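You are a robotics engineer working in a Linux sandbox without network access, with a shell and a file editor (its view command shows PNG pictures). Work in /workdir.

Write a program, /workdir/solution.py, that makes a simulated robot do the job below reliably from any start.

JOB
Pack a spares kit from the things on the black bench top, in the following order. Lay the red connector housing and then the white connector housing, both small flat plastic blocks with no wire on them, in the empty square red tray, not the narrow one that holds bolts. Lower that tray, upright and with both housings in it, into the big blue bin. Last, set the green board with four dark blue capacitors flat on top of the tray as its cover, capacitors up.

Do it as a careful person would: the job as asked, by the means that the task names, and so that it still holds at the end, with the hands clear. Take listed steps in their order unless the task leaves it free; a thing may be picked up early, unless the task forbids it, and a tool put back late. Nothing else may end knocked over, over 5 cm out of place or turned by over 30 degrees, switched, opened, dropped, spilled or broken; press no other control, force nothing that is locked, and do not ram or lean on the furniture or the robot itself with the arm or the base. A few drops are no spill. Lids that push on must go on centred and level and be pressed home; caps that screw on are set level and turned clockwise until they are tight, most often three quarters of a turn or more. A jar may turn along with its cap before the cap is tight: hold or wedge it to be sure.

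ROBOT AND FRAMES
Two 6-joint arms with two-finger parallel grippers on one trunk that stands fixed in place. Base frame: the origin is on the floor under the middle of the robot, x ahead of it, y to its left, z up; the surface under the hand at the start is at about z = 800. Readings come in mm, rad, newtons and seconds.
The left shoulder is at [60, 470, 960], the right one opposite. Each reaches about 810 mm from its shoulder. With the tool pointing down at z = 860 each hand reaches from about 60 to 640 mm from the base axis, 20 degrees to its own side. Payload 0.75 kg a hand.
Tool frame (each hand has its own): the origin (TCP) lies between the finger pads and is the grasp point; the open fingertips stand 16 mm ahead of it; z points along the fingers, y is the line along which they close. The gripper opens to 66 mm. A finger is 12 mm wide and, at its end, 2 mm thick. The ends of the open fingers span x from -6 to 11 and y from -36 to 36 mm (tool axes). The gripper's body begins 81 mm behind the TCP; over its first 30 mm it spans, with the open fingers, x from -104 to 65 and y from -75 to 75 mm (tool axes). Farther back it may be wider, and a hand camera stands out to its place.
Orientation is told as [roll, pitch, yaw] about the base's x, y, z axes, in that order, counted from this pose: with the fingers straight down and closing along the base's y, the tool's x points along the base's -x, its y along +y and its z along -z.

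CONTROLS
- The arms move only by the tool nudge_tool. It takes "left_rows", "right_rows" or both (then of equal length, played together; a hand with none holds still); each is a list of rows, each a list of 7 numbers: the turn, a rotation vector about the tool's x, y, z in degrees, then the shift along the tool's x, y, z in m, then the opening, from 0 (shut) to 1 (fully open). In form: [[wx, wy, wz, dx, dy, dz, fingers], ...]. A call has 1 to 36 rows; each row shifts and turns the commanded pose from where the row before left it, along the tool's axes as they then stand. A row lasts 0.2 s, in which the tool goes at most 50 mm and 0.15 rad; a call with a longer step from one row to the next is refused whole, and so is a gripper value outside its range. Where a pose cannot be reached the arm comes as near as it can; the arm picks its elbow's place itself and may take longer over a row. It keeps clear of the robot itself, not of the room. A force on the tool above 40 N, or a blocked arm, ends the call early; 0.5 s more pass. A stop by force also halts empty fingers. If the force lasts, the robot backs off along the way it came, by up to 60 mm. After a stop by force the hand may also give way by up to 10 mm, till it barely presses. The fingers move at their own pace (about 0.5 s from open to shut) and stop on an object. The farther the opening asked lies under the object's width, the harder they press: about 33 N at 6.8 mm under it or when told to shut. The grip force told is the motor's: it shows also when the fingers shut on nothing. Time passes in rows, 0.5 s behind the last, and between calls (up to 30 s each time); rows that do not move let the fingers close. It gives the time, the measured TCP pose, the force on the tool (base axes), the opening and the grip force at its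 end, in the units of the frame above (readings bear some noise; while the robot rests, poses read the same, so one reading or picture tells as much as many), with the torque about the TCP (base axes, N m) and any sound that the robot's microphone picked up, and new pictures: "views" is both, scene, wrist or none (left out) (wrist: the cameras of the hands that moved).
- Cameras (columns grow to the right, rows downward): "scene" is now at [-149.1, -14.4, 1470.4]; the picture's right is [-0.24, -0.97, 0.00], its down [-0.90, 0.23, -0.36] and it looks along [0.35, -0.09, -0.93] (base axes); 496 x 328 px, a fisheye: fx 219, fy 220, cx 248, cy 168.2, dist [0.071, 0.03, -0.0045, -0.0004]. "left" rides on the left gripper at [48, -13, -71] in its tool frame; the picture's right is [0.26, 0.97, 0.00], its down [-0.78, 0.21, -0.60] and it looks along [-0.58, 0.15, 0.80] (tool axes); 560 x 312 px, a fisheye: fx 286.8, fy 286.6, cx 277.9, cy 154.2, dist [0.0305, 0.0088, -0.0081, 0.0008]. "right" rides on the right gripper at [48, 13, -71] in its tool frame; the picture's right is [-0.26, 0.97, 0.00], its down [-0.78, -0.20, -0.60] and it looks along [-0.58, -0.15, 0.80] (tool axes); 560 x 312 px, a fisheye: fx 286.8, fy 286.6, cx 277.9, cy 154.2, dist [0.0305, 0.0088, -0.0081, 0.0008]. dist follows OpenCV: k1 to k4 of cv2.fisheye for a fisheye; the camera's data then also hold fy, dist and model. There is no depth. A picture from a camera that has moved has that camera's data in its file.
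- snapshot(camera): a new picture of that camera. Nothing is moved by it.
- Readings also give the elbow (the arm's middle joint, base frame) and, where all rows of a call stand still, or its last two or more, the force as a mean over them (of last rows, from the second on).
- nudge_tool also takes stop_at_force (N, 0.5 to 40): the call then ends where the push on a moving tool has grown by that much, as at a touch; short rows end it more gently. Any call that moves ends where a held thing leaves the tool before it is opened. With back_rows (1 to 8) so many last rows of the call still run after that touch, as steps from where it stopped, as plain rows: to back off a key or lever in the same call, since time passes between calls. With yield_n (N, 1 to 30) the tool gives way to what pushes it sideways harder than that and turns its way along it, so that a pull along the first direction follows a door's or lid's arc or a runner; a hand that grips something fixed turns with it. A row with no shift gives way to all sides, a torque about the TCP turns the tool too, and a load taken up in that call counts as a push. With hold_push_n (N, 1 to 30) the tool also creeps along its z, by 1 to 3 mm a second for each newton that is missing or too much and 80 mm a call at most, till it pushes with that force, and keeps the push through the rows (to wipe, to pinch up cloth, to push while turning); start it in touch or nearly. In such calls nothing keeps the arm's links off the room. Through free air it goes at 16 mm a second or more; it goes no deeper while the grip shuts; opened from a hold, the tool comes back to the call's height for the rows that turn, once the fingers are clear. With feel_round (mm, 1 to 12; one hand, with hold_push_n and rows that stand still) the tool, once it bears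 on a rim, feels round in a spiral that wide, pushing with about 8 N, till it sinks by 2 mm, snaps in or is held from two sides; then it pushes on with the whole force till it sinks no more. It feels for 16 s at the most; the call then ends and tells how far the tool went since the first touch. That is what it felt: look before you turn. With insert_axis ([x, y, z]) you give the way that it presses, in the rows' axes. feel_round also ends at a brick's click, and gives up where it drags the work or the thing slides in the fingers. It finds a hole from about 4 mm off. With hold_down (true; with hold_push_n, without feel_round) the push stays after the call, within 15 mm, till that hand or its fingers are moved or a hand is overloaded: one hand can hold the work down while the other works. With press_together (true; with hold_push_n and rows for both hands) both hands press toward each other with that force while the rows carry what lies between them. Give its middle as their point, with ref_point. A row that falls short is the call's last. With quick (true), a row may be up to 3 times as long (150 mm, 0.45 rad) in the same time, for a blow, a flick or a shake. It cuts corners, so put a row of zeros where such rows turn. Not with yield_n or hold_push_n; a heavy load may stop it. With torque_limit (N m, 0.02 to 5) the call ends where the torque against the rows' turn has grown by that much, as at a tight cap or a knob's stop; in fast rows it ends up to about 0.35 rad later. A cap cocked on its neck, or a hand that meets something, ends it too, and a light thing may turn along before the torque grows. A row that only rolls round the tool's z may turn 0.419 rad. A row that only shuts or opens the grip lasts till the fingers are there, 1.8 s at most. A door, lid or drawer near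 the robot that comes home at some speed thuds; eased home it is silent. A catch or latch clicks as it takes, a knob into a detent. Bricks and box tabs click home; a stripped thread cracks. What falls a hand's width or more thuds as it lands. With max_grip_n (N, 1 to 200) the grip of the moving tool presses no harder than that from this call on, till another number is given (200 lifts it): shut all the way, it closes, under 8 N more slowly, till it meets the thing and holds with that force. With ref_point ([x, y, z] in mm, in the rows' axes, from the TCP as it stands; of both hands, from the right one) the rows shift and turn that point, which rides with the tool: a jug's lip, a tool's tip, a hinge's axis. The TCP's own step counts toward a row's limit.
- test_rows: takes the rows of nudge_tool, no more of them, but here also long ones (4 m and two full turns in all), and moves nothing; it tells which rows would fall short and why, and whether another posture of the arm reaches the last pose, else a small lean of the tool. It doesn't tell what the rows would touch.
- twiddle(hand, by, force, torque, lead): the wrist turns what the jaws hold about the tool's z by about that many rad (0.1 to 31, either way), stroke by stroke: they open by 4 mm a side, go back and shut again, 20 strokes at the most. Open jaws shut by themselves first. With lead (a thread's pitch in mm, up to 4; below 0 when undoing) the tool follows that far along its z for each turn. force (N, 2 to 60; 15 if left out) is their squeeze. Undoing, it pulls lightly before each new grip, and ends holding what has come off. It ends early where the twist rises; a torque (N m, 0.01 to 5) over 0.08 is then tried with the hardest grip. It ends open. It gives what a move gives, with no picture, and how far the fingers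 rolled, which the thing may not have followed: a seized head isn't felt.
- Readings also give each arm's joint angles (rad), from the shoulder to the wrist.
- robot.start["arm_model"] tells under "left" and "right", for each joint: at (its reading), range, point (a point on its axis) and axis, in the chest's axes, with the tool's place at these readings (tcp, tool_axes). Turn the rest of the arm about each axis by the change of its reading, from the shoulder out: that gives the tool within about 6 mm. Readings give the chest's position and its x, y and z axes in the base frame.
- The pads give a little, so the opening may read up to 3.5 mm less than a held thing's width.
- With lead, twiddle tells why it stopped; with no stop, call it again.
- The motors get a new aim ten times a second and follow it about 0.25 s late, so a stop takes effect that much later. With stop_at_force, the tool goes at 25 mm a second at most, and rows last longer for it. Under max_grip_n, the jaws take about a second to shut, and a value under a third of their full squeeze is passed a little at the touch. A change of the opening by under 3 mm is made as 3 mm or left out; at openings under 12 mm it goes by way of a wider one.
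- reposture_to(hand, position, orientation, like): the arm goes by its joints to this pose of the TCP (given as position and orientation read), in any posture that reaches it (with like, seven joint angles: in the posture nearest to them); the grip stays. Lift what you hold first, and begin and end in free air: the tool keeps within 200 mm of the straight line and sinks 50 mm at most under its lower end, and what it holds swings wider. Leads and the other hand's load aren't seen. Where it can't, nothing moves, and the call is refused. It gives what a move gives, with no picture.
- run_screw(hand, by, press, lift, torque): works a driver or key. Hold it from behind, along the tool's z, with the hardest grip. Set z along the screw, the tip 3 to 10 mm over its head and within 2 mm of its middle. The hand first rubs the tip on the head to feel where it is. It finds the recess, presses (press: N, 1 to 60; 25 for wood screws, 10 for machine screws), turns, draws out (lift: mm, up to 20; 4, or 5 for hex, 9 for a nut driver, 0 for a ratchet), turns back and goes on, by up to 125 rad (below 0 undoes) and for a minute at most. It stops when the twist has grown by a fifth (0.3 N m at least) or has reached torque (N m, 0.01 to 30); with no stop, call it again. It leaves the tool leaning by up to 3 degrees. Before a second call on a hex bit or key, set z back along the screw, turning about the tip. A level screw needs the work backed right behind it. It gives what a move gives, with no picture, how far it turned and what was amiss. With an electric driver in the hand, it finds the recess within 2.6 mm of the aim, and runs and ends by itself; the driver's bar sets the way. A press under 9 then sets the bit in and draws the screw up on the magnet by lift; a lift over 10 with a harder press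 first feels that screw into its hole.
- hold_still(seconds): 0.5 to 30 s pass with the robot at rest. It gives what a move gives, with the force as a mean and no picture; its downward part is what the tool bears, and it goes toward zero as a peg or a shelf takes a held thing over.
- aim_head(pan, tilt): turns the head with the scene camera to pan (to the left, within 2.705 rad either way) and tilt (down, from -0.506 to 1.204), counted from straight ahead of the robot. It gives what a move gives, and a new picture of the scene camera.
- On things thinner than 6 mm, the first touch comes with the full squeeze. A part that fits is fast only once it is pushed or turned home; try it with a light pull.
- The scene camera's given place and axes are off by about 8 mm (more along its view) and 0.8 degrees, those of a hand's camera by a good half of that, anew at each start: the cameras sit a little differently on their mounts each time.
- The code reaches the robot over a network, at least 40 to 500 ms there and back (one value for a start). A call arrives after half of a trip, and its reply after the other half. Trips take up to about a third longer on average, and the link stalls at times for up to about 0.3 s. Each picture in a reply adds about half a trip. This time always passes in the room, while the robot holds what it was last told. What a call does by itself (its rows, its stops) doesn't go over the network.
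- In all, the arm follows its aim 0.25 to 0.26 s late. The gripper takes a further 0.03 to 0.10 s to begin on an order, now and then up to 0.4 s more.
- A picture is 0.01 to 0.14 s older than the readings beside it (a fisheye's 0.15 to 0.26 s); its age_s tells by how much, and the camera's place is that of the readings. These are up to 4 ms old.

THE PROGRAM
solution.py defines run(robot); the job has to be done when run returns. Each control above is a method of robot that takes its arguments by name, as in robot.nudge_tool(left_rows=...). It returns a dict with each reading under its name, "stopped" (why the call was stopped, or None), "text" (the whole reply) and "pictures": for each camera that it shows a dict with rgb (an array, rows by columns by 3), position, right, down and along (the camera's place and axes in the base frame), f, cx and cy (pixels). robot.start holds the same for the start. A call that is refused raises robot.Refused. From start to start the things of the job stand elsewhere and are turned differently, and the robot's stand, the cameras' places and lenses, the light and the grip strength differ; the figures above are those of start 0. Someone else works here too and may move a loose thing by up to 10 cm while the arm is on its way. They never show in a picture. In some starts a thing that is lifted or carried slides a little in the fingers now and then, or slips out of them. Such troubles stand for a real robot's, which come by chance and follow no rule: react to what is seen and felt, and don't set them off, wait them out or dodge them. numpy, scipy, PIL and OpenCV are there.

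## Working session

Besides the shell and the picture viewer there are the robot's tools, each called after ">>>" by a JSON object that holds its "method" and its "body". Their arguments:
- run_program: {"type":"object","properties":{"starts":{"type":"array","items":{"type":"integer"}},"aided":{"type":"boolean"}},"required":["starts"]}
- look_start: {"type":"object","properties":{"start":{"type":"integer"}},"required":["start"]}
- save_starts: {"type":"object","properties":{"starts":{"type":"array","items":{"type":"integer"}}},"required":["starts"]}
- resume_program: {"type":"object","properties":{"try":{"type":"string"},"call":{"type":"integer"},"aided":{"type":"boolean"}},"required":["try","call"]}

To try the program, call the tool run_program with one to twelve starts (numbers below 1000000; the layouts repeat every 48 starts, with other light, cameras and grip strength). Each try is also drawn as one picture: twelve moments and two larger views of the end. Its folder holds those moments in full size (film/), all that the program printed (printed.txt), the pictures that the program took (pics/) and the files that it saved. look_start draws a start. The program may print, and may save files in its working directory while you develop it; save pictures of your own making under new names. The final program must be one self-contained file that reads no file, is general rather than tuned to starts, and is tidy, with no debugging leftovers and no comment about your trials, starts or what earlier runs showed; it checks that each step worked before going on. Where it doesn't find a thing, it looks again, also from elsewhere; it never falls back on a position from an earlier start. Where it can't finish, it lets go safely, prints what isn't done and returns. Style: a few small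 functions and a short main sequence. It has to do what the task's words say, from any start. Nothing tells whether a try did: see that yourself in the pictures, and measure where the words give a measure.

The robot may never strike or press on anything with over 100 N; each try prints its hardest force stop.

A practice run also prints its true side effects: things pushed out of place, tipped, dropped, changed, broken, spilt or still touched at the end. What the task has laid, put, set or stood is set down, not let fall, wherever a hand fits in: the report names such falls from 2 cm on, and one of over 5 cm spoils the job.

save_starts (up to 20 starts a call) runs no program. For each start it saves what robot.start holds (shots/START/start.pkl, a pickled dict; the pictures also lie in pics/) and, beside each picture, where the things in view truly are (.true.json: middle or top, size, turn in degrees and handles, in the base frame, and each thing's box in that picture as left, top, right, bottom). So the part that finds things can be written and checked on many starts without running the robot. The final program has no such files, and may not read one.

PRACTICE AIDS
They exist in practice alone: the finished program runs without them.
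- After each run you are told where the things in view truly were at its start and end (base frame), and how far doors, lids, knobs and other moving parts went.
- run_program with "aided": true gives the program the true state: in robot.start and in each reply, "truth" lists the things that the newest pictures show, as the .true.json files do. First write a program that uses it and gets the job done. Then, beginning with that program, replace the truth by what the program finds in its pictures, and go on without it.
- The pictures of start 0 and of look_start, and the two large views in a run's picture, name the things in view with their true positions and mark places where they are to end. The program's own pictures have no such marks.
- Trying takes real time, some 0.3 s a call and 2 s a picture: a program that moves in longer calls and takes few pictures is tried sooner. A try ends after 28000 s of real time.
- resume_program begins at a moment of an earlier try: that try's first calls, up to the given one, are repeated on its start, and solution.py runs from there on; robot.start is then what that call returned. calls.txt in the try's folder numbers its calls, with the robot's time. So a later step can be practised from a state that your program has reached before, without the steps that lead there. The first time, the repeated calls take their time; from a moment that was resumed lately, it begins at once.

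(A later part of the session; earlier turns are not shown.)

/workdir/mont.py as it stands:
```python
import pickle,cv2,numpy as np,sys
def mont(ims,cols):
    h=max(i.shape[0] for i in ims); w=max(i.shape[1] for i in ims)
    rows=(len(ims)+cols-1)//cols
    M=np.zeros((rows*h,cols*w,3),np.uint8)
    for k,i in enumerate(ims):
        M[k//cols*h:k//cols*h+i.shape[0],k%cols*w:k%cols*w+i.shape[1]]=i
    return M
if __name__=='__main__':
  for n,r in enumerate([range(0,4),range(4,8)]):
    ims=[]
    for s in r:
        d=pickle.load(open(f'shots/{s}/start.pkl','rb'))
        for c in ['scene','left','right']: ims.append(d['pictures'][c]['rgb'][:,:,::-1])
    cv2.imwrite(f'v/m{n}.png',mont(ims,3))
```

View /workdir/v/a.png

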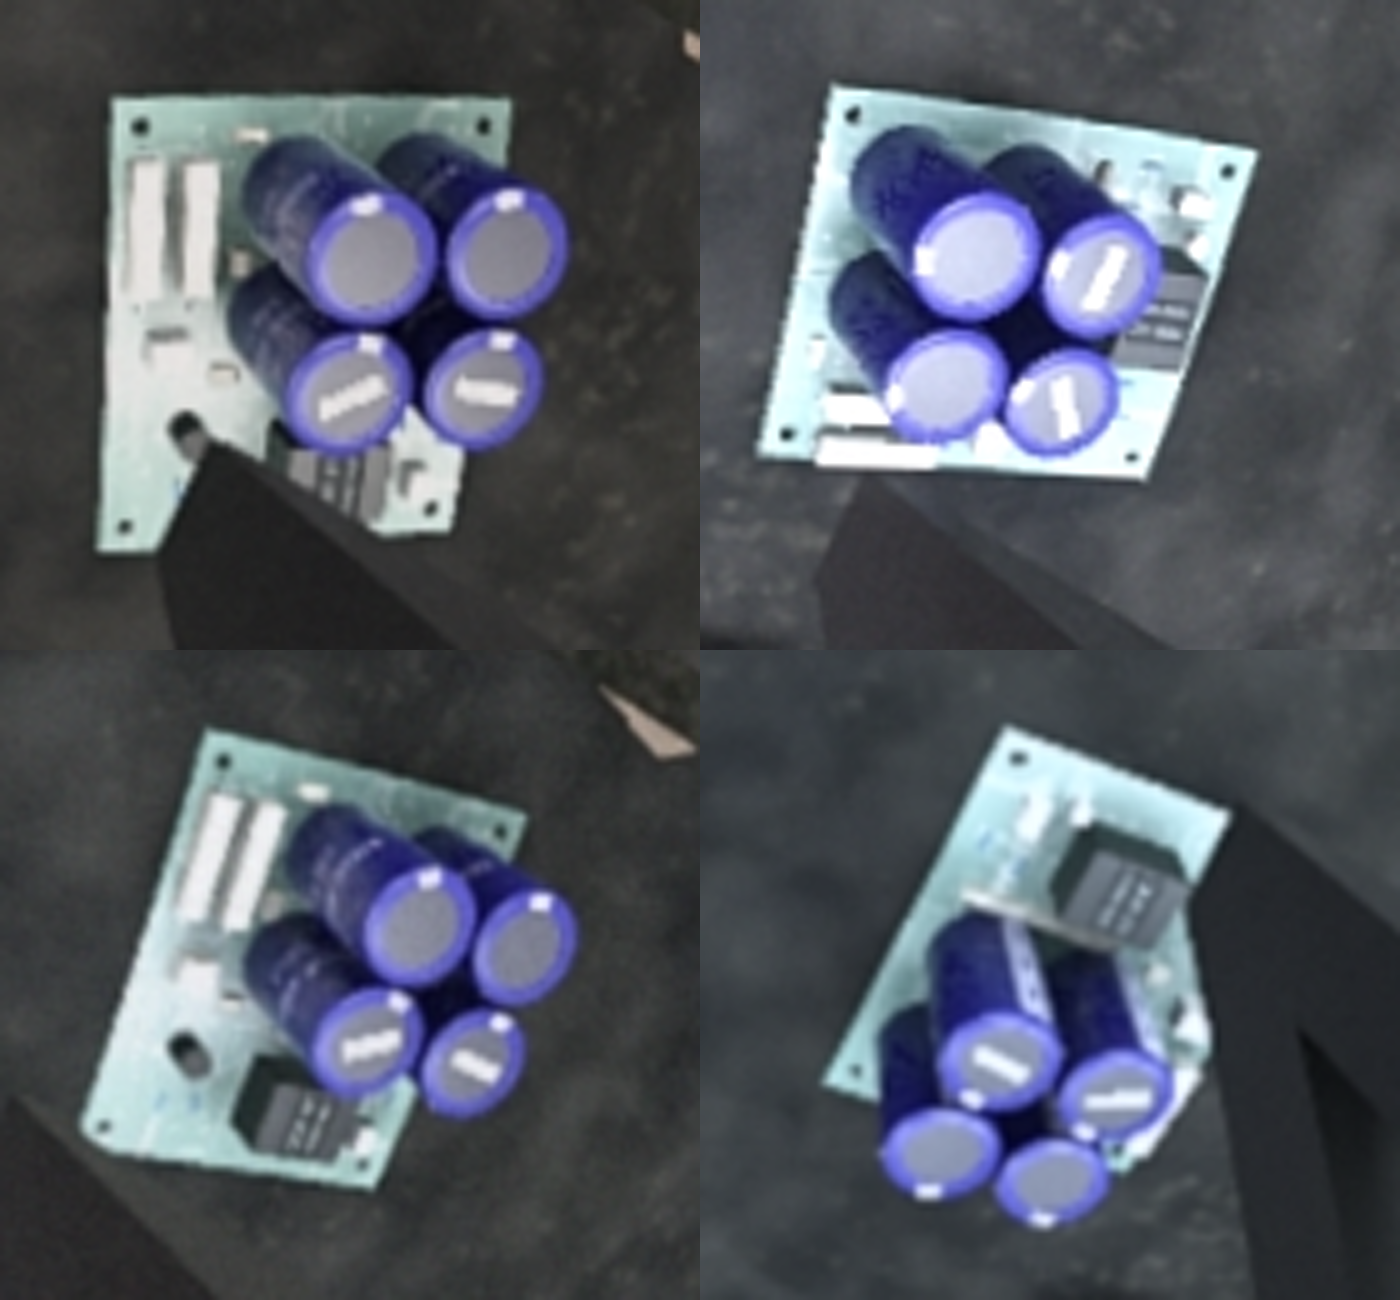

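```bash
cd /workdir; cat > base.py <<'E'
import numpy as np, pickle, cv2
from scipy.spatial.transform import Rotation as Rot
R0=np.diag([-1.,1,-1])
def pose(r,h):
    return np.array(r[h+'_position'],float), Rot.from_euler('xyz',r[h+'_orientation']).as_matrix()@R0
def down(yaw,tilt=0,tdir=0):
    ax=np.array([np.sin(tdir),-np.cos(tdir),0])
    return Rot.from_rotvec(ax*tilt).as_matrix()@Rot.from_euler('z',yaw).as_matrix()@R0
def rows(p0,Ra,p1,Rb,op,step=40,rstep=0.13):
    rv=Rot.from_matrix(Ra.T@Rb).as_rotvec()
    n=max(1,int(np.ceil(max(np.linalg.norm(p1-p0)/step,np.linalg.norm(rv)/rstep))))
    out=[];R=Ra
    for i in range(n):
        d=R.T@(p1-p0)/n
        out.append([*np.degrees(rv/n),*(d/1000),op]);R=R@Rot.from_rotvec(rv/n).as_matrix()
    return [[float(x) for x in r] for r in out]
class Ex:
    def __init__(s,robot):
        s.robot=robot;s.last=robot.start;s.log=[('start',None,robot.start)]
        s.cmd={h:pose(robot.start,h) for h in('left','right')};s.op={'left':1.,'right':1.};s.truth={}
        s.note(robot.start)
    def note(s,r):
        s.last=r
        t=r.get('truth')
        if t:
            s.tr=t
    def go(s,h,p,R=None,op=None,views=None,tag='',step=40,**kw):
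        p=np.array(p,float)
        if R is None:R=s.cmd[h][1]
        if op is not None:s.op[h]=op
        rw=rows(*s.cmd[h],p,R,s.op[h],step)
        while rw:
            k=dict(kw)
            if views and len(rw)<=36:k['views']=views
            r=s.robot.nudge_tool(**{h+'_rows':rw[:36]},**k);rw=rw[36:]
        s.cmd[h]=(p,R);s.note(r);s.log.append((tag,(h,p,R),r))
        q,Q=pose(r,h)
        print(tag,h,'t',r['t'],'cmd',p.round(1),'err',(q-p).round(1),'rot',np.degrees(Rot.from_matrix(Q@R.T).as_rotvec()).round(1),'F',r[h+'_force'],'gap',r[h+'_finger_gap'],r[h+'_gripper_force'],r['stopped'] or '')
        return r
    def snap(s,c,tag=''):
        r=s.robot.snapshot(camera=c);s.log.append((tag,None,r));return r
    def save(s):
        pickle.dump(s.log,open('log.pkl','wb'))
E
cat > ex1.py <<'E'
def run(robot):
    e=Ex(robot)
    print(robot.start['truth'])
    try:
        for i in range(2): e.go('left',e.cmd['left'][0],tag='still')
        r=e.go('left',[317,246,1000],down(0),tag='a')
        print(r['text'])
        for i in range(2): e.go('left',e.cmd['left'][0],tag='still')
        r=e.snap('left','b'); print(r.keys(), r['text'])
        for yaw in (-1.2,0.38,1.2):
            e.go('left',[300,246,930],down(yaw),tag='b');e.go('left',e.cmd['left'][0],tag='b',views='wrist')
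        e.go('left',[270,246,900],down(0),tag='b');e.go('left',e.cmd['left'][0],tag='b',views='wrist')
        for k in range(4): e.go('left',e.cmd['left'][0]+[1,0,0],tag='dx1')
        for k in range(4): e.go('left',e.cmd['left'][0]+[0,0,1],tag='dz1')
        for k in range(4): e.go('left',e.cmd['left'][0]+[0,0,-2],tag='dz-2')
        for k in range(4): e.go('left',e.cmd['left'][0]+[0,2,0],tag='dy2')
        e.go('left',[430,100,920],down(-0.5),tag='tray');e.go('left',e.cmd['left'][0],tag='tray',views='wrist')
        e.go('left',[430,100,860],down(-0.5),tag='tray');e.go('left',e.cmd['left'][0],tag='tray',views='wrist')
        e.go('left',[275,52,860],down(-0.6),tag='hous');e.go('left',e.cmd['left'][0],tag='hous',views='wrist')
        e.go('left',[275,52,900],down(-0.6),op=0.4,tag='hous');e.go('left',e.cmd['left'][0],tag='hous',views='wrist')
        e.go('left',[275,52,900],down(-0.6),op=0,tag='hous');e.go('left',e.cmd['left'][0],tag='hous',views='wrist')
        e.go('left',[250,400,1050],down(0),op=1,tag='park')
        e.go('right',[330,-328,1000],down(0),tag='bin');e.go('right',e.cmd['right'][0],tag='bin',views='wrist')
        e.go('right',[280,-57,870],down(0),tag='hous');e.go('right',e.cmd['right'][0],tag='hous',views='wrist')
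        e.go('right',[250,-400,1050],down(0),op=1,tag='park')
        r=robot.aim_head(pan=0,tilt=0.85);e.log.append(('head',None,r));print(r['text'])
    finally:
        e.save()
E
cat base.py ex1.py > solution.py
```

```text
(no output)
```

>>> {"method": "run_program", "body": {"starts": [1], "aided": true}}

```text
start 1: the program ran to its end; ended at 67 s after 47 calls; force stops 0; side effects: none; picture: runs/004_start1/film.png
truly, at the start (base frame, mm): connector housing middle [280.0, -57.0, 804.0], turned 178.0 degrees; red connector tray top [472.0, 87.0, 803.0], turned -74.0 degrees; connector housing middle [275.0, 52.0, 804.0], turned 146.0 degrees; red connector tray middle [472.0, 87.0, 811.0], turned -74.0 degrees; blue rework bin middle [369.0, -328.0, 840.0], turned 83.0 degrees; capacitor board middle [317.0, 246.0, 825.0], turned 22.0 degrees; brass nut middle [540.0, 280.0, 807.0], turned -80.0 degrees; hex bolt middle [545.0, 295.0, 808.0], turned -109.0 degrees; hex bolt middle [560.0, 275.0, 808.0], turned -74.0 degrees; red bolt tray middle [569.0, 288.0, 811.0], turned -91.0 degrees
truly, at the end (base frame, mm): connector housing middle [280.0, -57.0, 804.0], turned 178.0 degrees; red connector tray top [472.0, 87.0, 803.0], turned -74.0 degrees; connector housing middle [275.0, 52.0, 804.0], turned 146.0 degrees; red connector tray middle [472.0, 87.0, 811.0], turned -74.0 degrees; blue rework bin middle [369.0, -328.0, 840.0], turned 83.0 degrees; capacitor board middle [317.0, 246.0, 825.0], turned 22.0 degrees; first spare panel lamp wire connector middle [260.0, -638.0, 1009.0], turned -117.0 degrees; first spare panel lamp twisted wires middle [257.0, -672.0, 1002.0]; first spare panel arc force twisted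 wires middle [265.0, -700.0, 1018.0]; first spare panel current twisted wires middle [231.0, -716.0, 1015.0]; bare chassis fan rotor middle [434.0, -676.0, 923.0], turned to -0.0 degrees (shut 0.0, open 360.0); front panel middle [230.0, -712.0, 905.0], turned -90.0 degrees; first spare panel meter twisted wires middle [290.0, -760.0, 1044.0]; hex bolt middle [545.0, 295.0, 808.0], turned -109.0 degrees; brass nut middle [569.0, 303.0, 807.0], turned 172.0 degrees; hex bolt middle [560.0, 275.0, 808.0], turned -74.0 degrees
truly, parts that move: left pallet stop turns from 0 (shut) to 175 (open) degrees: -0 at the start, -0 to -0 on the way, -0 at the end; bare chassis fan rotor turns from 0 (shut) to 360 (open) degrees: -0 at the start, -0 to -0 on the way, -0 at the end; bare chassis breaker toggle turns from -25 (shut) to 25 (open) degrees: -25 at the start, -25 to -25 on the way, -25 at the end; driver bit slides from 0 (shut) to 3 (open) mm: 0 at the start, 0 to 0 on the way, 0 at the end
ap 66.0 0.0 
tray left t 42.5 cmd [430. 100. 920.] err [-2.2 -2.4  3.7] rot [-0.4 -0.1  0.1] F [-17.1, 16.4, -4.6] gap 66.0 0.1 
tray left t 43.9 cmd [430. 100. 860.] err [-1.  -3.6  9.3] rot [-0.6 -0.3  0.1] F [3.2, -3.7, 6.3] gap 66.0 0.1 
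tray left t 44.9 cmd [430. 100. 860.] err [-1.  -3.4  7.4] rot [-0.6 -0.3  0.1] F [0.2, -0.2, 4.8] gap 66.0 0.1 
hous left t 46.9 cmd [275.  52. 860.] err [  1.    2.8 -12.1] rot [ 1.5  0.8 -0. ] F [9.3, -18.7, -3.3] gap 66.0 0.1 
hous left t 48.0 cmd [275.  52. 860.] err [  0.    2.8 -11.9] rot [ 1.6  0.7 -0.1] F [10.1, -17.8, -3.3] gap 66.0 0.1 
hous left t 49.2 cmd [275.  52. 900.] err [ -1.7   4.8 -17.7] rot [ 1.4  0.8 -0.1] F [-1.7, 2.3, -8.5] gap 26.0 0.0 
hous left t 50.2 cmd [275.  52. 900.] err [ -1.8   4.9 -16.8] rot [ 1.4  0.8 -0.1] F [-0.2, 1.9, -9.4] gap 26.0 0.1 
hous left t 51.7 cmd [275.  52. 900.] err [ -1.9   4.1 -14.6] rot [ 1.6  0.7 -0.1] F [-2.5, 4.4, -8.8] gap 0.0 24.8 
hous left t 52.9 cmd [275.  52. 900.] err [ -2.1   3.9 -13.9] rot [ 1.6  0.7 -0.1] F [-1.1, 2.9, -7.3] gap 0.0 25.2 
park left t 56.0 cmd [ 250.  400. 1050.] err [-0.8  0.6 -4. ] rot [-0.3  0.9 -0.2] F [-0.1, -1.3, -10.3] gap 65.6 0.1 
bin right t 57.9 cmd [ 330. -328. 1000.] err [ 3.   1.7 -1.2] rot [-0.3  0.8  0. ] F [12.4, 7.4, 3.3] gap 66.0 0.1 
bin right t 59.0 cmd [ 330. -328. 1000.] err [ 2.7  0.7 -2. ] rot [-0.3  0.8  0. ] F [12.0, 7.5, 3.0] gap 66.0 0.0 
hous right t 61.6 cmd [280. -57. 870.] err [ 2.3 -2.5  1.8] rot [-0.  -0.1 -0.1] F [-8.3, -14.9, -1.5] gap 66.0 0.1 
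hous right t 62.6 cmd [280. -57. 870.] err [ 2.4 -1.5  1.5] rot [-0.  -0.2 -0.1] F [-7.1, -15.0, -0.3] gap 66.0 0.0 
park right t 65.6 cmd [ 250. -400. 1050.] err [ 0.8  1.2 -4.3] rot [-0.   0.7  0.1] F [2.2, 1.1, -7.9] gap 66.0 0.1 
t: 67.1
left_position: [249.6, 400.6, 1049.1]
left_orientation: [-0.011, 0.01, 0.0]
left_force: [3.9, -2.0, -1.9]
left_wrist_torque: [-0.03, -0.23, 0.02]
left_finger_gap: 65.6
left_gripper_force: 0.1
left_joint angles: [0.337, -0.517, 0.0, 2.093, 0.014, 1.573, 0.337]
left_elbow: [-30.8, 501.9, 1250.0]
right_position: [250.5, -400.1, 1046.4]
right_orientation: [0.0, 0.012, -0.002]
right_force: [1.8, 3.2, -6.1]
right_wrist_torque: [0.04, -0.32, -0.01]
right_finger_gap: 66.0
right_gripper_force: 0.0
right_joint angles: [0.347, -0.511, 0.0, 2.096, 0.005, 1.567, 0.347]
right_elbow: [-29.1, -502.0, 1251.1]
chest position: [-0.0, 0.1, 960.1]
chest axes: [[1.0, 0.0, 0.0], [0.0, 1.0, 0.0], [0.0, 0.0, 1.0]]
head pan, tilt: [-0.002, 0.85]
```

```bash
cd /workdir; ls runs/004_start1 runs/004_start1/pics; cut -c1-200 runs/004_start1/printed.txt | grep -v '^left_\|^right_\|^chest' | head -40; python3 - <<'E'
import pickle,cv2
from mont import mont
L=pickle.load(open('runs/004_start1/log.pkl','rb'))
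ims=[]
for tag,c,r in L[1:]:
    for n,p in r.get('pictures',{}).items(): ims.append(p['rgb'][:,:,::-1]);print(tag,n,p['age_s'])
cv2.imwrite('v/a.png',mont(ims,3))
E
```

```text
runs/004_start1:
calls.txt
film
film.png
log.pkl
pics
printed.txt
solution.py

runs/004_start1/pics:
000_left.json
000_left.png
000_right.json
000_right.png
000_scene.json
000_scene.png
007_left.json
007_left.png
009_left.json
009_left.png
012_left.json
012_left.png
014_left.json
014_left.png
017_left.json
017_left.png
038_left.json
038_left.png
041_left.json
041_left.png
043_left.json
043_left.png
046_left.json
046_left.png
048_left.json
048_left.png
052_right.json
052_right.png
055_right.json
055_right.png
057_scene.json
057_scene.png
[{'name': 'connector housing', 'centre': [280.0, -57.0, 804.0], 'size': [28.0, 14.0, 9.0], 'yaw': 178.0, 'tilt': 0, 'foot_top_z': [800.0, 809.0]}, {'name': 'red connector tray', 'top': [472.0, 87.0, 8
still left t 0.9 cmd [ 278.8   80.7 1065.3] err [0.2 0.2 0. ] rot [ 0.1 -0.  -0. ] F [-1.1, 3.0, -3.0] gap 66.0 0.2 
still left t 1.9 cmd [ 278.8   80.7 1065.3] err [0.2 0.2 0.1] rot [ 0.1 -0.  -0. ] F [-0.4, 3.3, -3.1] gap 66.0 0.1 
a left t 3.8 cmd [ 317.  246. 1000.] err [ 0.  -4.2 -3.8] rot [ 0.7  0.8 -0.1] F [12.1, -10.7, 3.1] gap 66.0 0.1 
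t: 3.8
left joints allow a turn about the tool's z of: [3.665, -2.269]
head pan, tilt: [0.213, 0.719]
still left t 4.8 cmd [ 317.  246. 1000.] err [-0.3 -2.8 -4.1] rot [ 0.7  0.8 -0.1] F [11.1, -11.2, 4.2] gap 66.0 0.2 
still left t 5.8 cmd [ 317.  246. 1000.] err [-0.2 -3.  -4.6] rot [ 0.4  0.8 -0.2] F [12.1, -11.4, 4.0] gap 66.0 0.0 
dict_keys(['stopped', 'text', 'taken', 'truth', 'pictures']) taken
b left t 9.2 cmd [300. 246. 930.] err [ 0.3 -1.4  7.7] rot [-0.9 -0.6  0.1] F [2.6, -2.3, 6.8] gap 66.0 0.1 
b left t 10.2 cmd [300. 246. 930.] err [ 0.1 -1.1  6.8] rot [-0.9 -0.5  0.1] F [1.5, -1.9, 6.8] gap 66.0 0.1 
b left t 13.8 cmd [300. 246. 930.] err [-0.7 -0.7  4.7] rot [-0.7 -0.4 -0.4] F [1.0, -1.3, 4.7] gap 66.0 0.0 
b left t 14.9 cmd [300. 246. 930.] err [-0.8 -0.6  4.5] rot [-0.7 -0.4 -0.3] F [1.0, -0.4, 3.5] gap 66.0 0.1 
b left t 17.3 cmd [300. 246. 930.] err [-1.1 -0.7  4.3] rot [-0.7 -0.2 -0.6] F [-1.7, -0.6, 3.5] gap 66.0 0.0 
b left t 18.3 cmd [300. 246. 930.] err [-1.1 -0.6  4.2] rot [-0.7 -0.2 -0.5] F [-2.7, -0.1, 2.4] gap 66.0 0.0 
b left t 21.4 cmd [270. 246. 900.] err [ 0.2 -1.   1.2] rot [-0.3  0.1  0. ] F [7.3, -7.2, 1.3] gap 66.0 0.0 
b left t 22.4 cmd [270. 246. 900.] err [ 0.  -1.   1.1] rot [-0.3  0.2 -0.2] F [5.9, -7.1, 1.3] gap 66.0 0.0 
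dx1 left t 23.6 cmd [271. 246. 900.] err [-0.8 -0.5  1. ] rot [-0.3  0.2 -0.2] F [2.1, -3.9, 1.6] gap 66.0 0.1 
dx1 left t 24.6 cmd [272. 246. 900.] err [-1.8 -0.5  0.9] rot [-0.3  0.2 -0.2] F [1.0, -2.5, 0.8] gap 66.0 0.0 
dx1 left t 25.7 cmd [273. 246. 900.] err [-2.1  0.2  0.7] rot [-0.3  0.2 -0.2] F [-1.9, 1.4, 0.3] gap 66.0 0.1 
dx1 left t 26.9 cmd [274. 246. 900.] err [-2.6  0.4  0.9] rot [-0.3  0.2 -0.2] F [-5.6, 5.1, -0.9] gap 66.0 0.0 
dz1 left t 27.9 cmd [274. 246. 901.] err [-2.2  0.6 -0.1] rot [-0.3  0.1 -0.2] F [-7.4, 5.2, -3.9] gap 66.0 0.1 
dz1 left t 29.0 cmd [274. 246. 902.] err [-2.1  0.6 -0.9] rot [-0.3  0.2 -0.2] F [-3.6, 3.0, -3.8] gap 66.0 0.0 
dz1 left t 30.0 cmd [274. 246. 903.] err [-2.   0.5 -1.7] rot [-0.3  0.1 -0.2] F [-2.1, 1.1, -4.3] gap 66.0 0.0 
dz1 left t 31.0 cmd [274. 246. 904.] err [-2.5  0.8 -2.1] rot [-0.2  0.3 -0.2] F [-4.0, 3.0, -6.2] gap 66.0 0.1 
dz-2 left t 32.1 cmd [274. 246. 902.] err [-2.4  0.7  0.1] rot [-0.2  0.3 -0.2] F [-2.2, 1.4, -2.8] gap 66.0 0.1 
dz-2 left t 33.1 cmd [274. 246. 900.] err [-1.3 -0.5  2. ] rot [-0.5  0.  -0.2] F [-1.0, 0.9, 2.2] gap 66.0 0.0 
dz-2 left t 34.2 cmd [274. 246. 898.] err [-0.9 -0.9  3.9] rot [-0.6 -0.1 -0.1] F [1.1, -2.3, 4.7] gap 66.0 0.0 
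dz-2 left t 35.2 cmd [274. 246. 896.] err [ 0.  -1.9  5.6] rot [-0.9 -0.4 -0.1] F [0.6, -1.4, 6.7] gap 66.0 0.0 
dy2 left t 36.2 cmd [274. 248. 896.] err [ 0.2 -2.5  4.6] rot [-0.8 -0.3 -0.2] F [2.5, -4.5, 5.9] gap 66.0 0.0 
dy2 left t 37.3 cmd [274. 250. 896.] err [ 0.4 -2.6  3.8] rot [-0.7 -0.2 -0.2] F [4.0, -4.7, 5.8] gap 66.0 0.1 
dy2 left t 38.4 cmd [274. 252. 896.] err [ 0.4 -2.4  2.6] rot [-0.5  0.  -0.2] F [4.6, -6.7, 3.3] gap 66.0 0.1 
dy2 left t 39.4 cmd [274. 254. 896.] err [ 0.2 -2.6  1.4] rot [-0.4  0.1 -0.2] F [5.6, -7.4, 4.0] gap 66.0 0.1 
tray left t 41.4 cmd [430. 100. 920.] err [-3.4 -1.5  3.6] rot [-0.4 -0.1  0.1] F [-16.7, 17.1, -4.5] gap 66.0 0.0 
tray left t 42.5 cmd [430. 100. 920.] err [-2.2 -2.4  3.7] rot [-0.4 -0.1  0.1] F [-17.1, 16.4, -4.6] gap 66.0 0.1 
tray left t 43.9 cmd [430. 100. 860.] err [-1.  -3.6  9.3] rot [-0.6 -0.3  0.1] F [3.2, -3.7, 6.3] gap 66.0 0.1 
tray left t 44.9 cmd [430. 100. 860.] err [-1.  -3.4  7.4] rot [-0.6 -0.3  0.1] F [0.2, -0.2, 4.8] gap 66.0 0.1 
hous left t 46.9 cmd [275.  52. 860.] err [  1.    2.8 -12.1] rot [ 1.5  0.8 -0. ] F [9.3, -18.7, -3.3] gap 66.0 0.1 
hous left t 48.0 cmd [275.  52. 860.] err [  0.    2.8 -11.9] rot [ 1.6  0.7 -0.1] F [10.1, -17.8, -3.3] gap 66.0 0.1 
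b left 0.165
b left 0.165
b left 0.16
b left 0.16
b left 0.179
tray left 0.188
tray left 0.171
hous left 0.173
hous left 0.179
hous left 0.189
bin right 0.184
hous right 0.19
head scene 0.176
```

View /workdir/v/a.png

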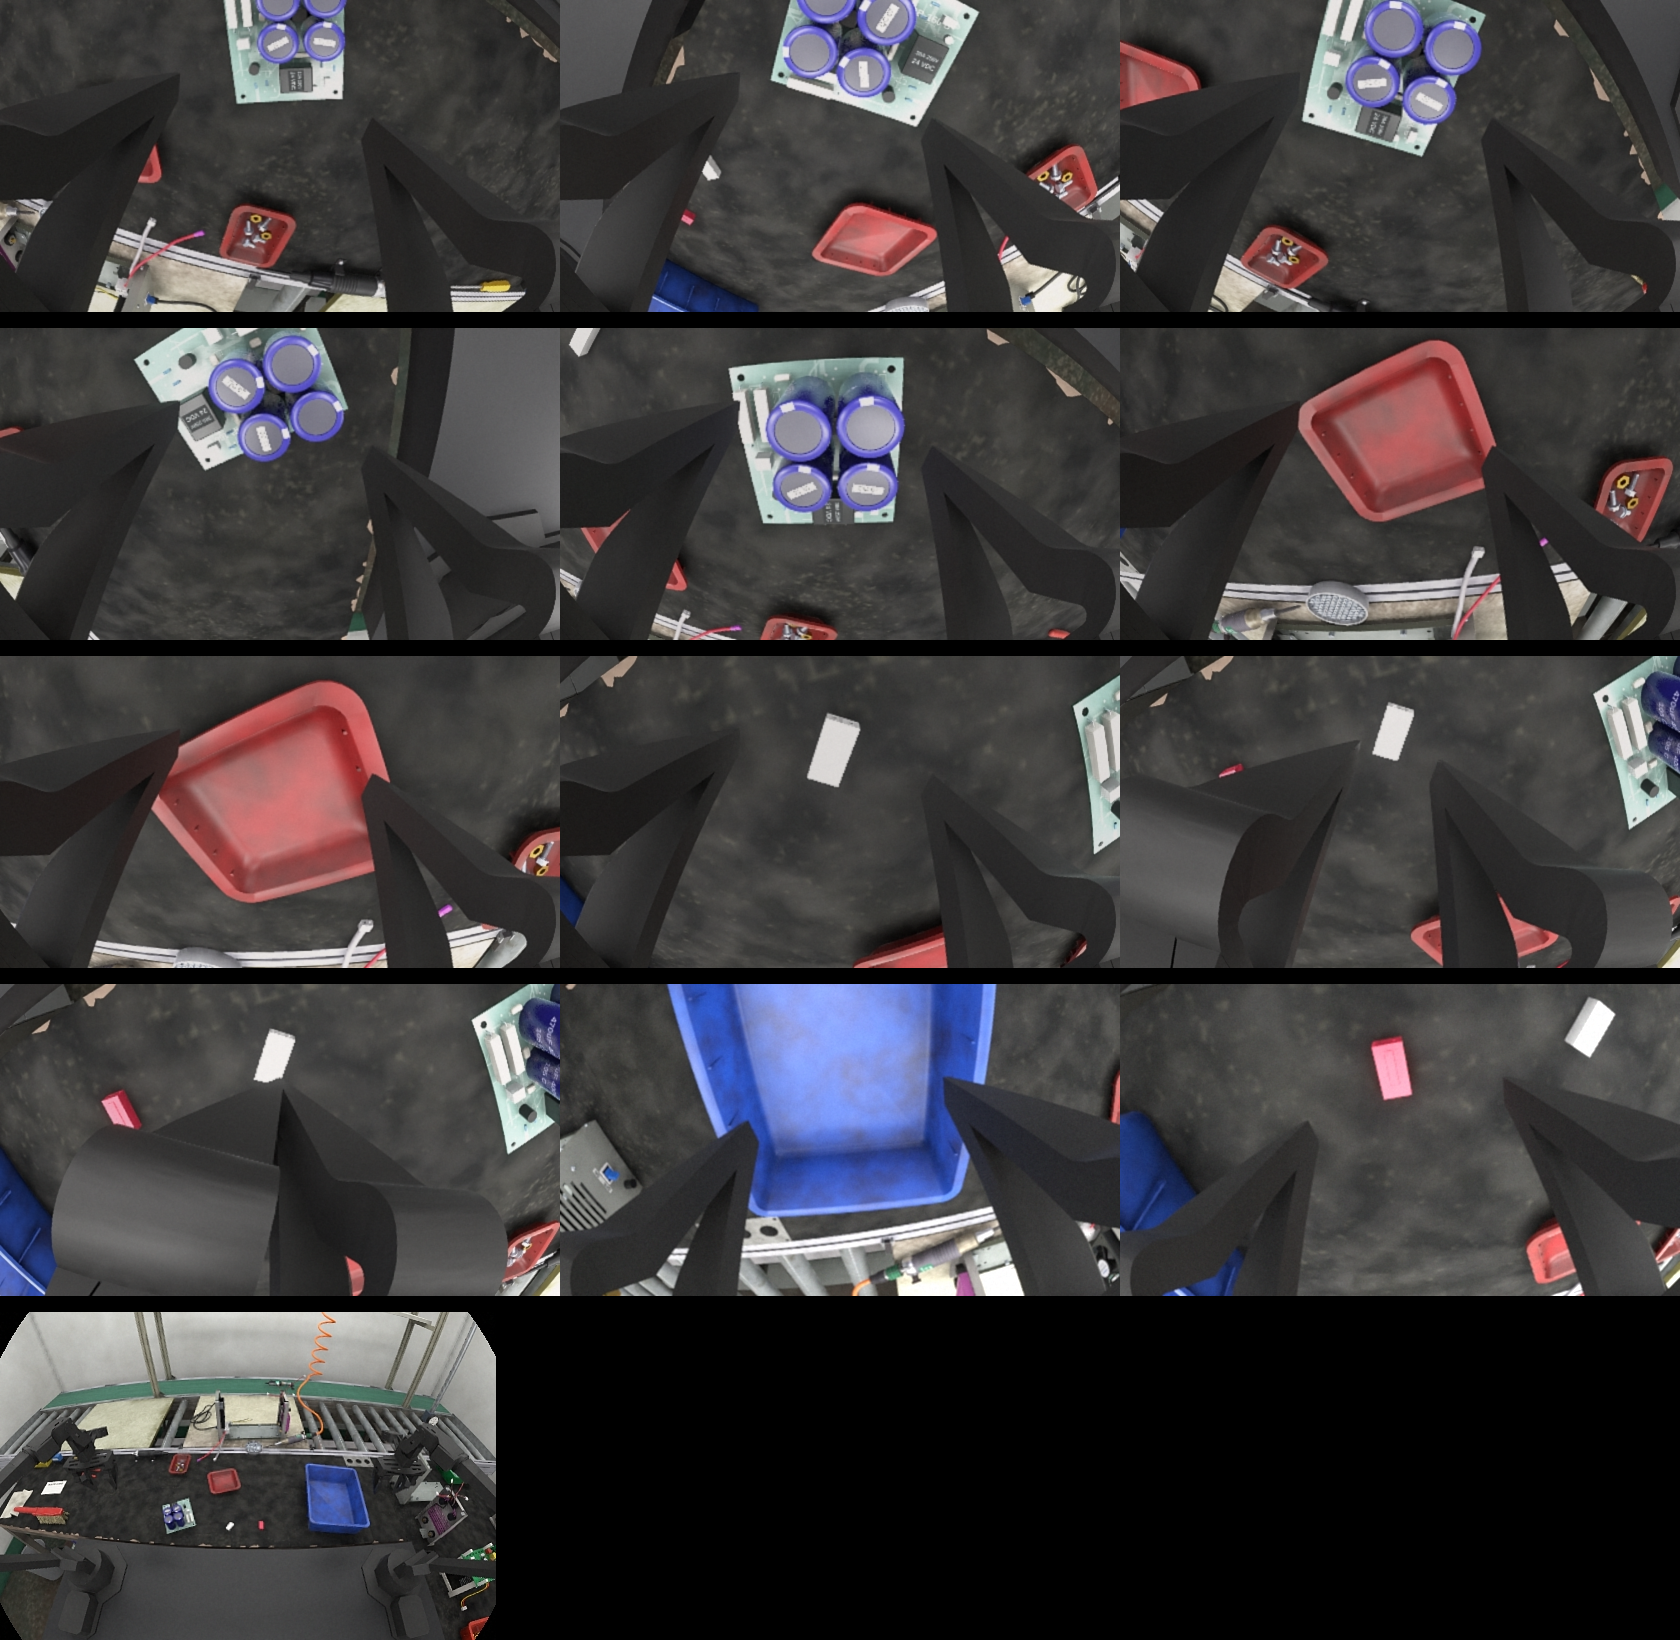

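```bash
cd /workdir; cat > cam.py <<'E'
import numpy as np
from scipy.spatial.transform import Rotation as Rot
def camR(p): 
    M=np.array([p['right'],p['down'],p['along']],float).T
    U,_,V=np.linalg.svd(M);return U@V
def proj(p,X,R=None,C=None):
    R=camR(p) if R is None else R; C=np.array(p['position']) if C is None else C
    Y=(np.asarray(X,float)-C)@R
    r=np.hypot(Y[...,0],Y[...,1])+1e-9;th=np.arctan2(r,Y[...,2]);k=p['dist'];t2=th*th
    d=th*(1+t2*(k[0]+t2*(k[1]+t2*(k[2]+t2*k[3]))))/r
    return np.stack([p['cx']+p['f']*d*Y[...,0],p['cy']+p['fy']*d*Y[...,1]],-1)
def ray(p,uv):
    uv=np.asarray(uv,float);x=(uv[...,0]-p['cx'])/p['f'];y=(uv[...,1]-p['cy'])/p['fy'];d=np.hypot(x,y)+1e-12;th=d.copy();k=p['dist']
    for _ in range(8):
        t2=th*th;th=d/(1+t2*(k[0]+t2*(k[1]+t2*(k[2]+t2*k[3]))))
    return np.stack([np.sin(th)*x/d,np.sin(th)*y/d,np.cos(th)],-1)
def onz(p,uv,z,R=None,C=None):
    R=camR(p) if R is None else R; C=np.array(p['position']) if C is None else C
    d=ray(p,uv)@R.T
    return C+d*((z-C[2])/d[...,2])[...,None]
E
python3 - <<'E'
import pickle,cv2,numpy as np
from mont import mont
from cam import *
from base import pose
L=pickle.load(open('runs/004_start1/log.pkl','rb'))
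P=[p for tag,c,r in L[1:] for n,p in r.get('pictures',{}).items()]
def z(p,b,f): return cv2.resize(p['rgb'][b[1]:b[3],b[0]:b[2],::-1],None,fx=f,fy=f,interpolation=cv2.INTER_CUBIC)
cv2.imwrite('v/a.png',mont([z(P[4],(150,15,370,215),4),z(P[6],(140,15,400,255),3.3)],2))
for tag,c,r in L[1:]:
    if r.get('pictures') and c:
        h=c[0];p=r['pictures'][h];q,Q=pose(r,h)
        print(tag,h,Q.T@(p['position']-q),np.round(Q.T@camR(p),3).tolist())
print(L[3][2]['text']);print(L[3][2].keys())
print([t for t in L[-3][2]['truth']][:3])
E
```

```text
b left [ 47.4782483  -13.50339605 -71.34454592] [[0.256, -0.775, -0.577], [0.967, 0.206, 0.152], [0.001, -0.597, 0.802]]
b left [ 48.5167716  -13.15660729 -71.43218153] [[0.257, -0.777, -0.575], [0.966, 0.207, 0.152], [0.0, -0.595, 0.804]]
b left [ 48.98136534 -12.82152181 -71.32576272] [[0.256, -0.777, -0.575], [0.967, 0.206, 0.153], [-0.0, -0.595, 0.803]]
b left [ 48.34529837 -13.59960974 -71.04007841] [[0.257, -0.775, -0.577], [0.967, 0.207, 0.152], [0.001, -0.597, 0.802]]
tray left [ 47.98441427 -13.74056314 -71.52470141] [[0.256, -0.775, -0.577], [0.967, 0.207, 0.151], [0.002, -0.597, 0.803]]
tray left [ 47.90270184 -13.89973089 -71.48705224] [[0.256, -0.776, -0.577], [0.967, 0.207, 0.151], [0.002, -0.596, 0.803]]
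hous left [ 47.76236266 -13.64630366 -71.50989519] [[0.257, -0.775, -0.577], [0.966, 0.208, 0.151], [0.003, -0.596, 0.803]]
hous left [ 47.89277837 -13.72023422 -71.54884313] [[0.256, -0.776, -0.577], [0.967, 0.207, 0.152], [0.001, -0.596, 0.803]]
hous left [ 47.74771349 -13.20588001 -71.3490756 ] [[0.257, -0.775, -0.577], [0.966, 0.207, 0.152], [0.002, -0.597, 0.802]]
bin right [ 47.40062004  13.64410956 -71.21249535] [[-0.257, -0.776, -0.576], [0.967, -0.205, -0.154], [0.001, -0.596, 0.803]]
hous right [ 47.41449078  13.50477286 -70.9425625 ] [[-0.256, -0.776, -0.576], [0.967, -0.204, -0.154], [0.002, -0.596, 0.803]]
t: 3.8
left_position: [317.0, 241.8, 996.2]
left_orientation: [0.012, 0.014, -0.002]
left_force: [12.1, -10.7, 3.1]
left_wrist_torque: [0.3, 0.25, -0.01]
left_finger_gap: 66.0
left_gripper_force: 0.1
left_joint angles: [0.726, -0.017, 0.0, 1.806, 0.0, 1.37, 0.723]
left_elbow: [101.1, 434.1, 1261.0]
right_position: [305.7, -179.0, 1093.7]
right_orientation: [-0.007, 0.005, 0.002]
right_force: [1.1, -0.8, -0.7]
right_wrist_torque: [0.13, 0.03, 0.03]
right_finger_gap: 66.0
right_gripper_force: 0.0
right_joint angles: [0.869, 0.087, 0.0, 1.353, 0.0, 1.714, 0.867]
right_elbow: [115.1, -405.0, 1253.9]
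left joints allow a turn about the tool's z of: [3.665, -2.269]
chest position: [-0.0, 0.1, 960.1]
chest axes: [[1.0, 0.0, 0.0], [0.0, 1.0, 0.0], [0.0, 0.0, 1.0]]
head pan, tilt: [0.213, 0.719]
dict_keys(['stopped', 'text', 't', 'left_position', 'left_orientation', 'left_force', 'left_wrist_torque', 'left_finger_gap', 'left_gripper_force', 'left_joint angles', 'left_elbow', 'right_position', 'right_orientation', 'right_force', 'right_wrist_torque', 'right_finger_gap', 'right_gripper_force', 'right_joint angles', 'right_elbow', "left joints allow a turn about the tool's z of", 'chest position', 'chest axes', 'head pan, tilt', 'truth', 'pictures'])
[{'name': 'connector housing', 'centre': [280.0, -57.0, 804.0], 'size': [28.0, 14.0, 9.0], 'yaw': 178.0, 'tilt': 0, 'foot_top_z': [800.0, 809.0]}, {'name': 'red connector tray', 'top': [472.0, 87.0, 803.0], 'size': [77.0, 72.0], 'yaw': -74.0}, {'name': 'connector housing', 'centre': [275.0, 52.0, 804.0], 'size': [28.0, 14.0, 9.0], 'yaw': 146.0, 'tilt': 0, 'foot_top_z': [800.0, 809.0]}]
```

View /workdir/v/a.png

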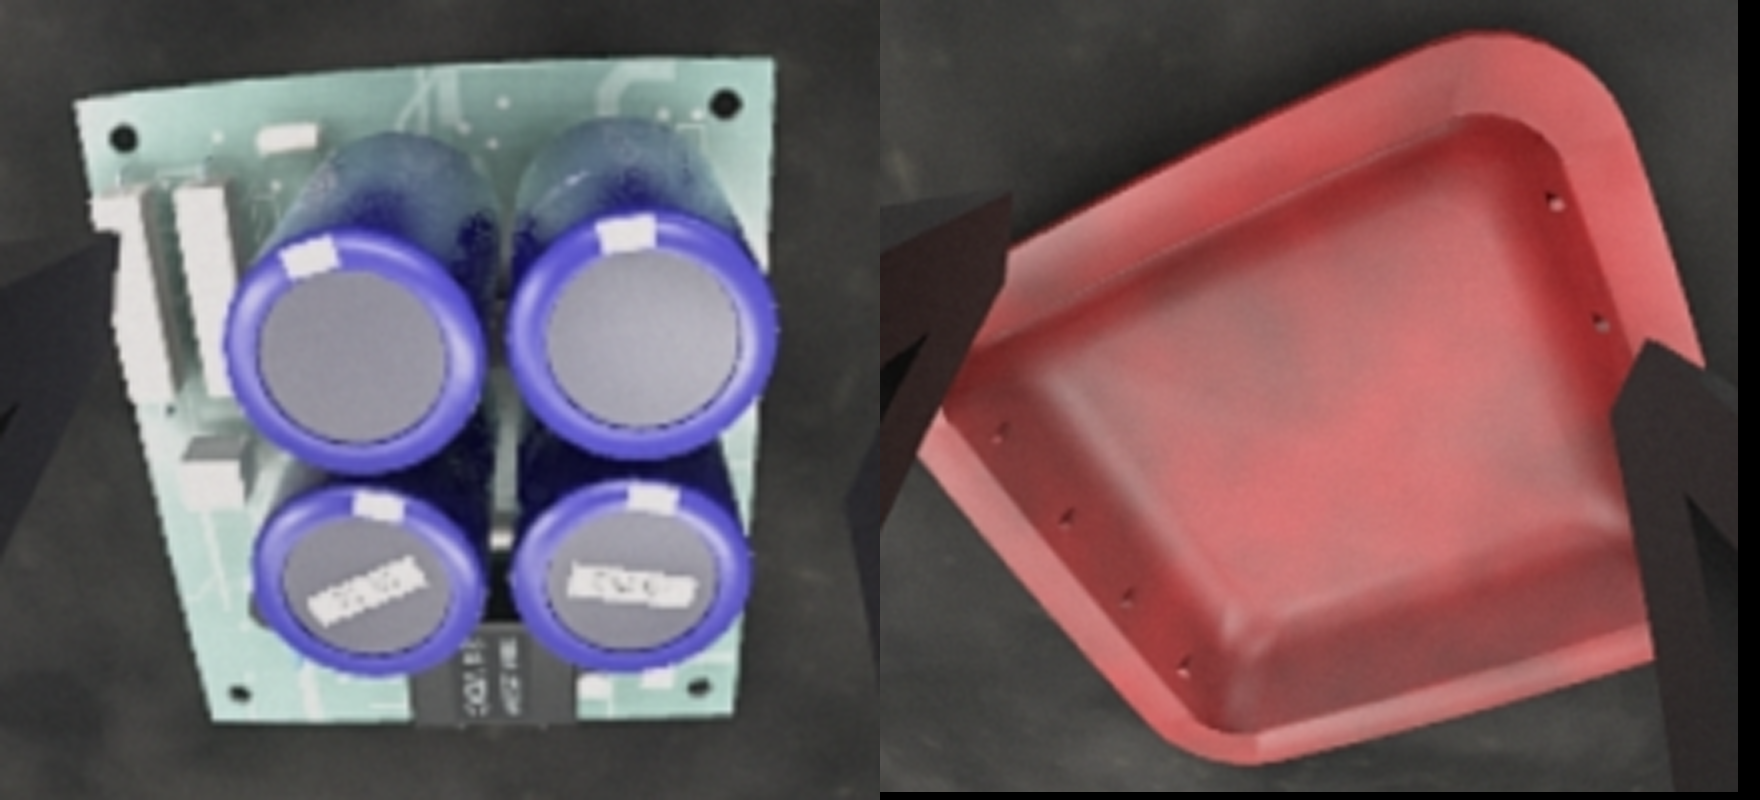

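```bash
cd /workdir; python3 - <<'E'
import pickle,cv2,numpy as np
from cam import *
from base import pose
from scipy.optimize import least_squares
np.set_printoptions(suppress=True,precision=2,linewidth=150)
L=pickle.load(open('runs/004_start1/log.pkl','rb'))
PP=[(p,r) for tag,c,r in L[1:] for n,p in r.get('pictures',{}).items()]
p,r=PP[4]
f=lambda x,y:[150+(x+.5)/4-.5,15+(y+.5)/4-.5]
uv=np.array([f(75,101),f(775,56),f(733,716),f(212,720)])
yaw=np.radians(22);Rb=Rot.from_euler('z',yaw).as_matrix();c=np.array([317,246,0])
for zb in (801.6,):
  loc=np.array([[-63,-53,zb],[-63,53,zb],[63,53,zb],[63,-53,zb]])
  X=loc@Rb.T+c
  q,Q=pose(r,'left')
  def cp(x): D=Rot.from_rotvec(x[:3]).as_matrix(); return D@camR(p),q+D@(p['position']-q)+x[3:]
  s=least_squares(lambda x:(proj(p,X,*cp(x))-uv).ravel(),np.zeros(6))
  print(s.fun,np.degrees(s.x[:3]),s.x[3:])
  R,C=cp(s.x)
  B=lambda pts,z:((onz(p,np.array([f(*a) for a in pts]),z,R,C)-c)@Rb)
  print('holes',B([(123,138),(725,104),(699,687),(240,693)],zb))
  print('caps',B([(352,357),(642,339),(369,583),(632,578)],850.5))
  print('cap edge',B([(223,350),(487,357),(507,335),(779,332),(358,475),(642,461),(260,357),(446,357)],850))
  print('capfoot',B([(395,132),(620,117)],zb))
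  q2=lambda uv: Q.T@(ray(p,np.array(uv))@camR(p).T)
  for y in(-33,33):
    print(proj(p,q+np.array([[x,y,16] for x in(-6,0,6,11)])@Q.T))
E
python3 - <<'E'
import pickle,cv2,numpy as np
import sys; sys.path.insert(0,'/workdir')
from mont import mont
from cam import *
from base import pose
L=pickle.load(open('/workdir/runs/004_start1/log.pkl','rb'))
PP=[(p,r,c) for tag,c,r in L[1:] for n,p in r.get('pictures',{}).items()]
ims=[]
for k in (6,8,9,10):
    p,r,c=PP[k];h=c[0];q,Q=pose(r,h);g=r[h+'_finger_gap']/2
    im=(255*(p['rgb'][:,:,::-1]/255.)**0.5).astype(np.uint8);im=cv2.resize(im,None,fx=3,fy=3,interpolation=cv2.INTER_CUBIC)
    for y in(-g,g):
        for u in proj(p,q+np.array([[x,y,z] for x in(-6,0,6) for z in (16,0)])@Q.T): cv2.circle(im,tuple(((u+.5)*3-.5).round().astype(int)),2,(0,255,0),-1)
    ims.append(im[100:650,400:1300])
cv2.imwrite('/workdir/v/a.png',mont(ims,2))
E
```

```text
[-0.19 -0.48 -0.17  0.36  0.05 -0.06  0.35  0.18] [-2.21  1.82  4.61] [-0.21  1.31 -2.34]
holes [[-55.83 -45.99 801.6 ]
 [-55.86  45.8  801.6 ]
 [ 55.2   45.69 801.6 ]
 [ 55.42 -45.71 801.6 ]]
caps [[-37.47  -3.52 850.5 ]
 [-38.6   30.08 850.5 ]
 [ -5.32  -5.13 850.5 ]
 [ -5.32  29.17 850.5 ]]
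cap edge [[-39.01 -19.11 850.  ]
 [-36.6   12.18 850.  ]
 [-39.29  14.64 850.  ]
 [-39.1   46.01 850.  ]
 [-21.32  -4.73 850.  ]
 [-22.3   30.25 850.  ]
 [-37.83 -14.7  850.  ]
 [-36.77   7.42 850.  ]]
capfoot [[-53.01  -3.26 801.6 ]
 [-53.98  30.23 801.6 ]]
[[186.28 115.4 ]
 [187.8  100.66]
 [189.57  85.05]
 [191.26  71.39]]
[[358.59 153.76]
 [364.95 141.39]
 [371.55 128.34]
 [377.2  116.96]]
```

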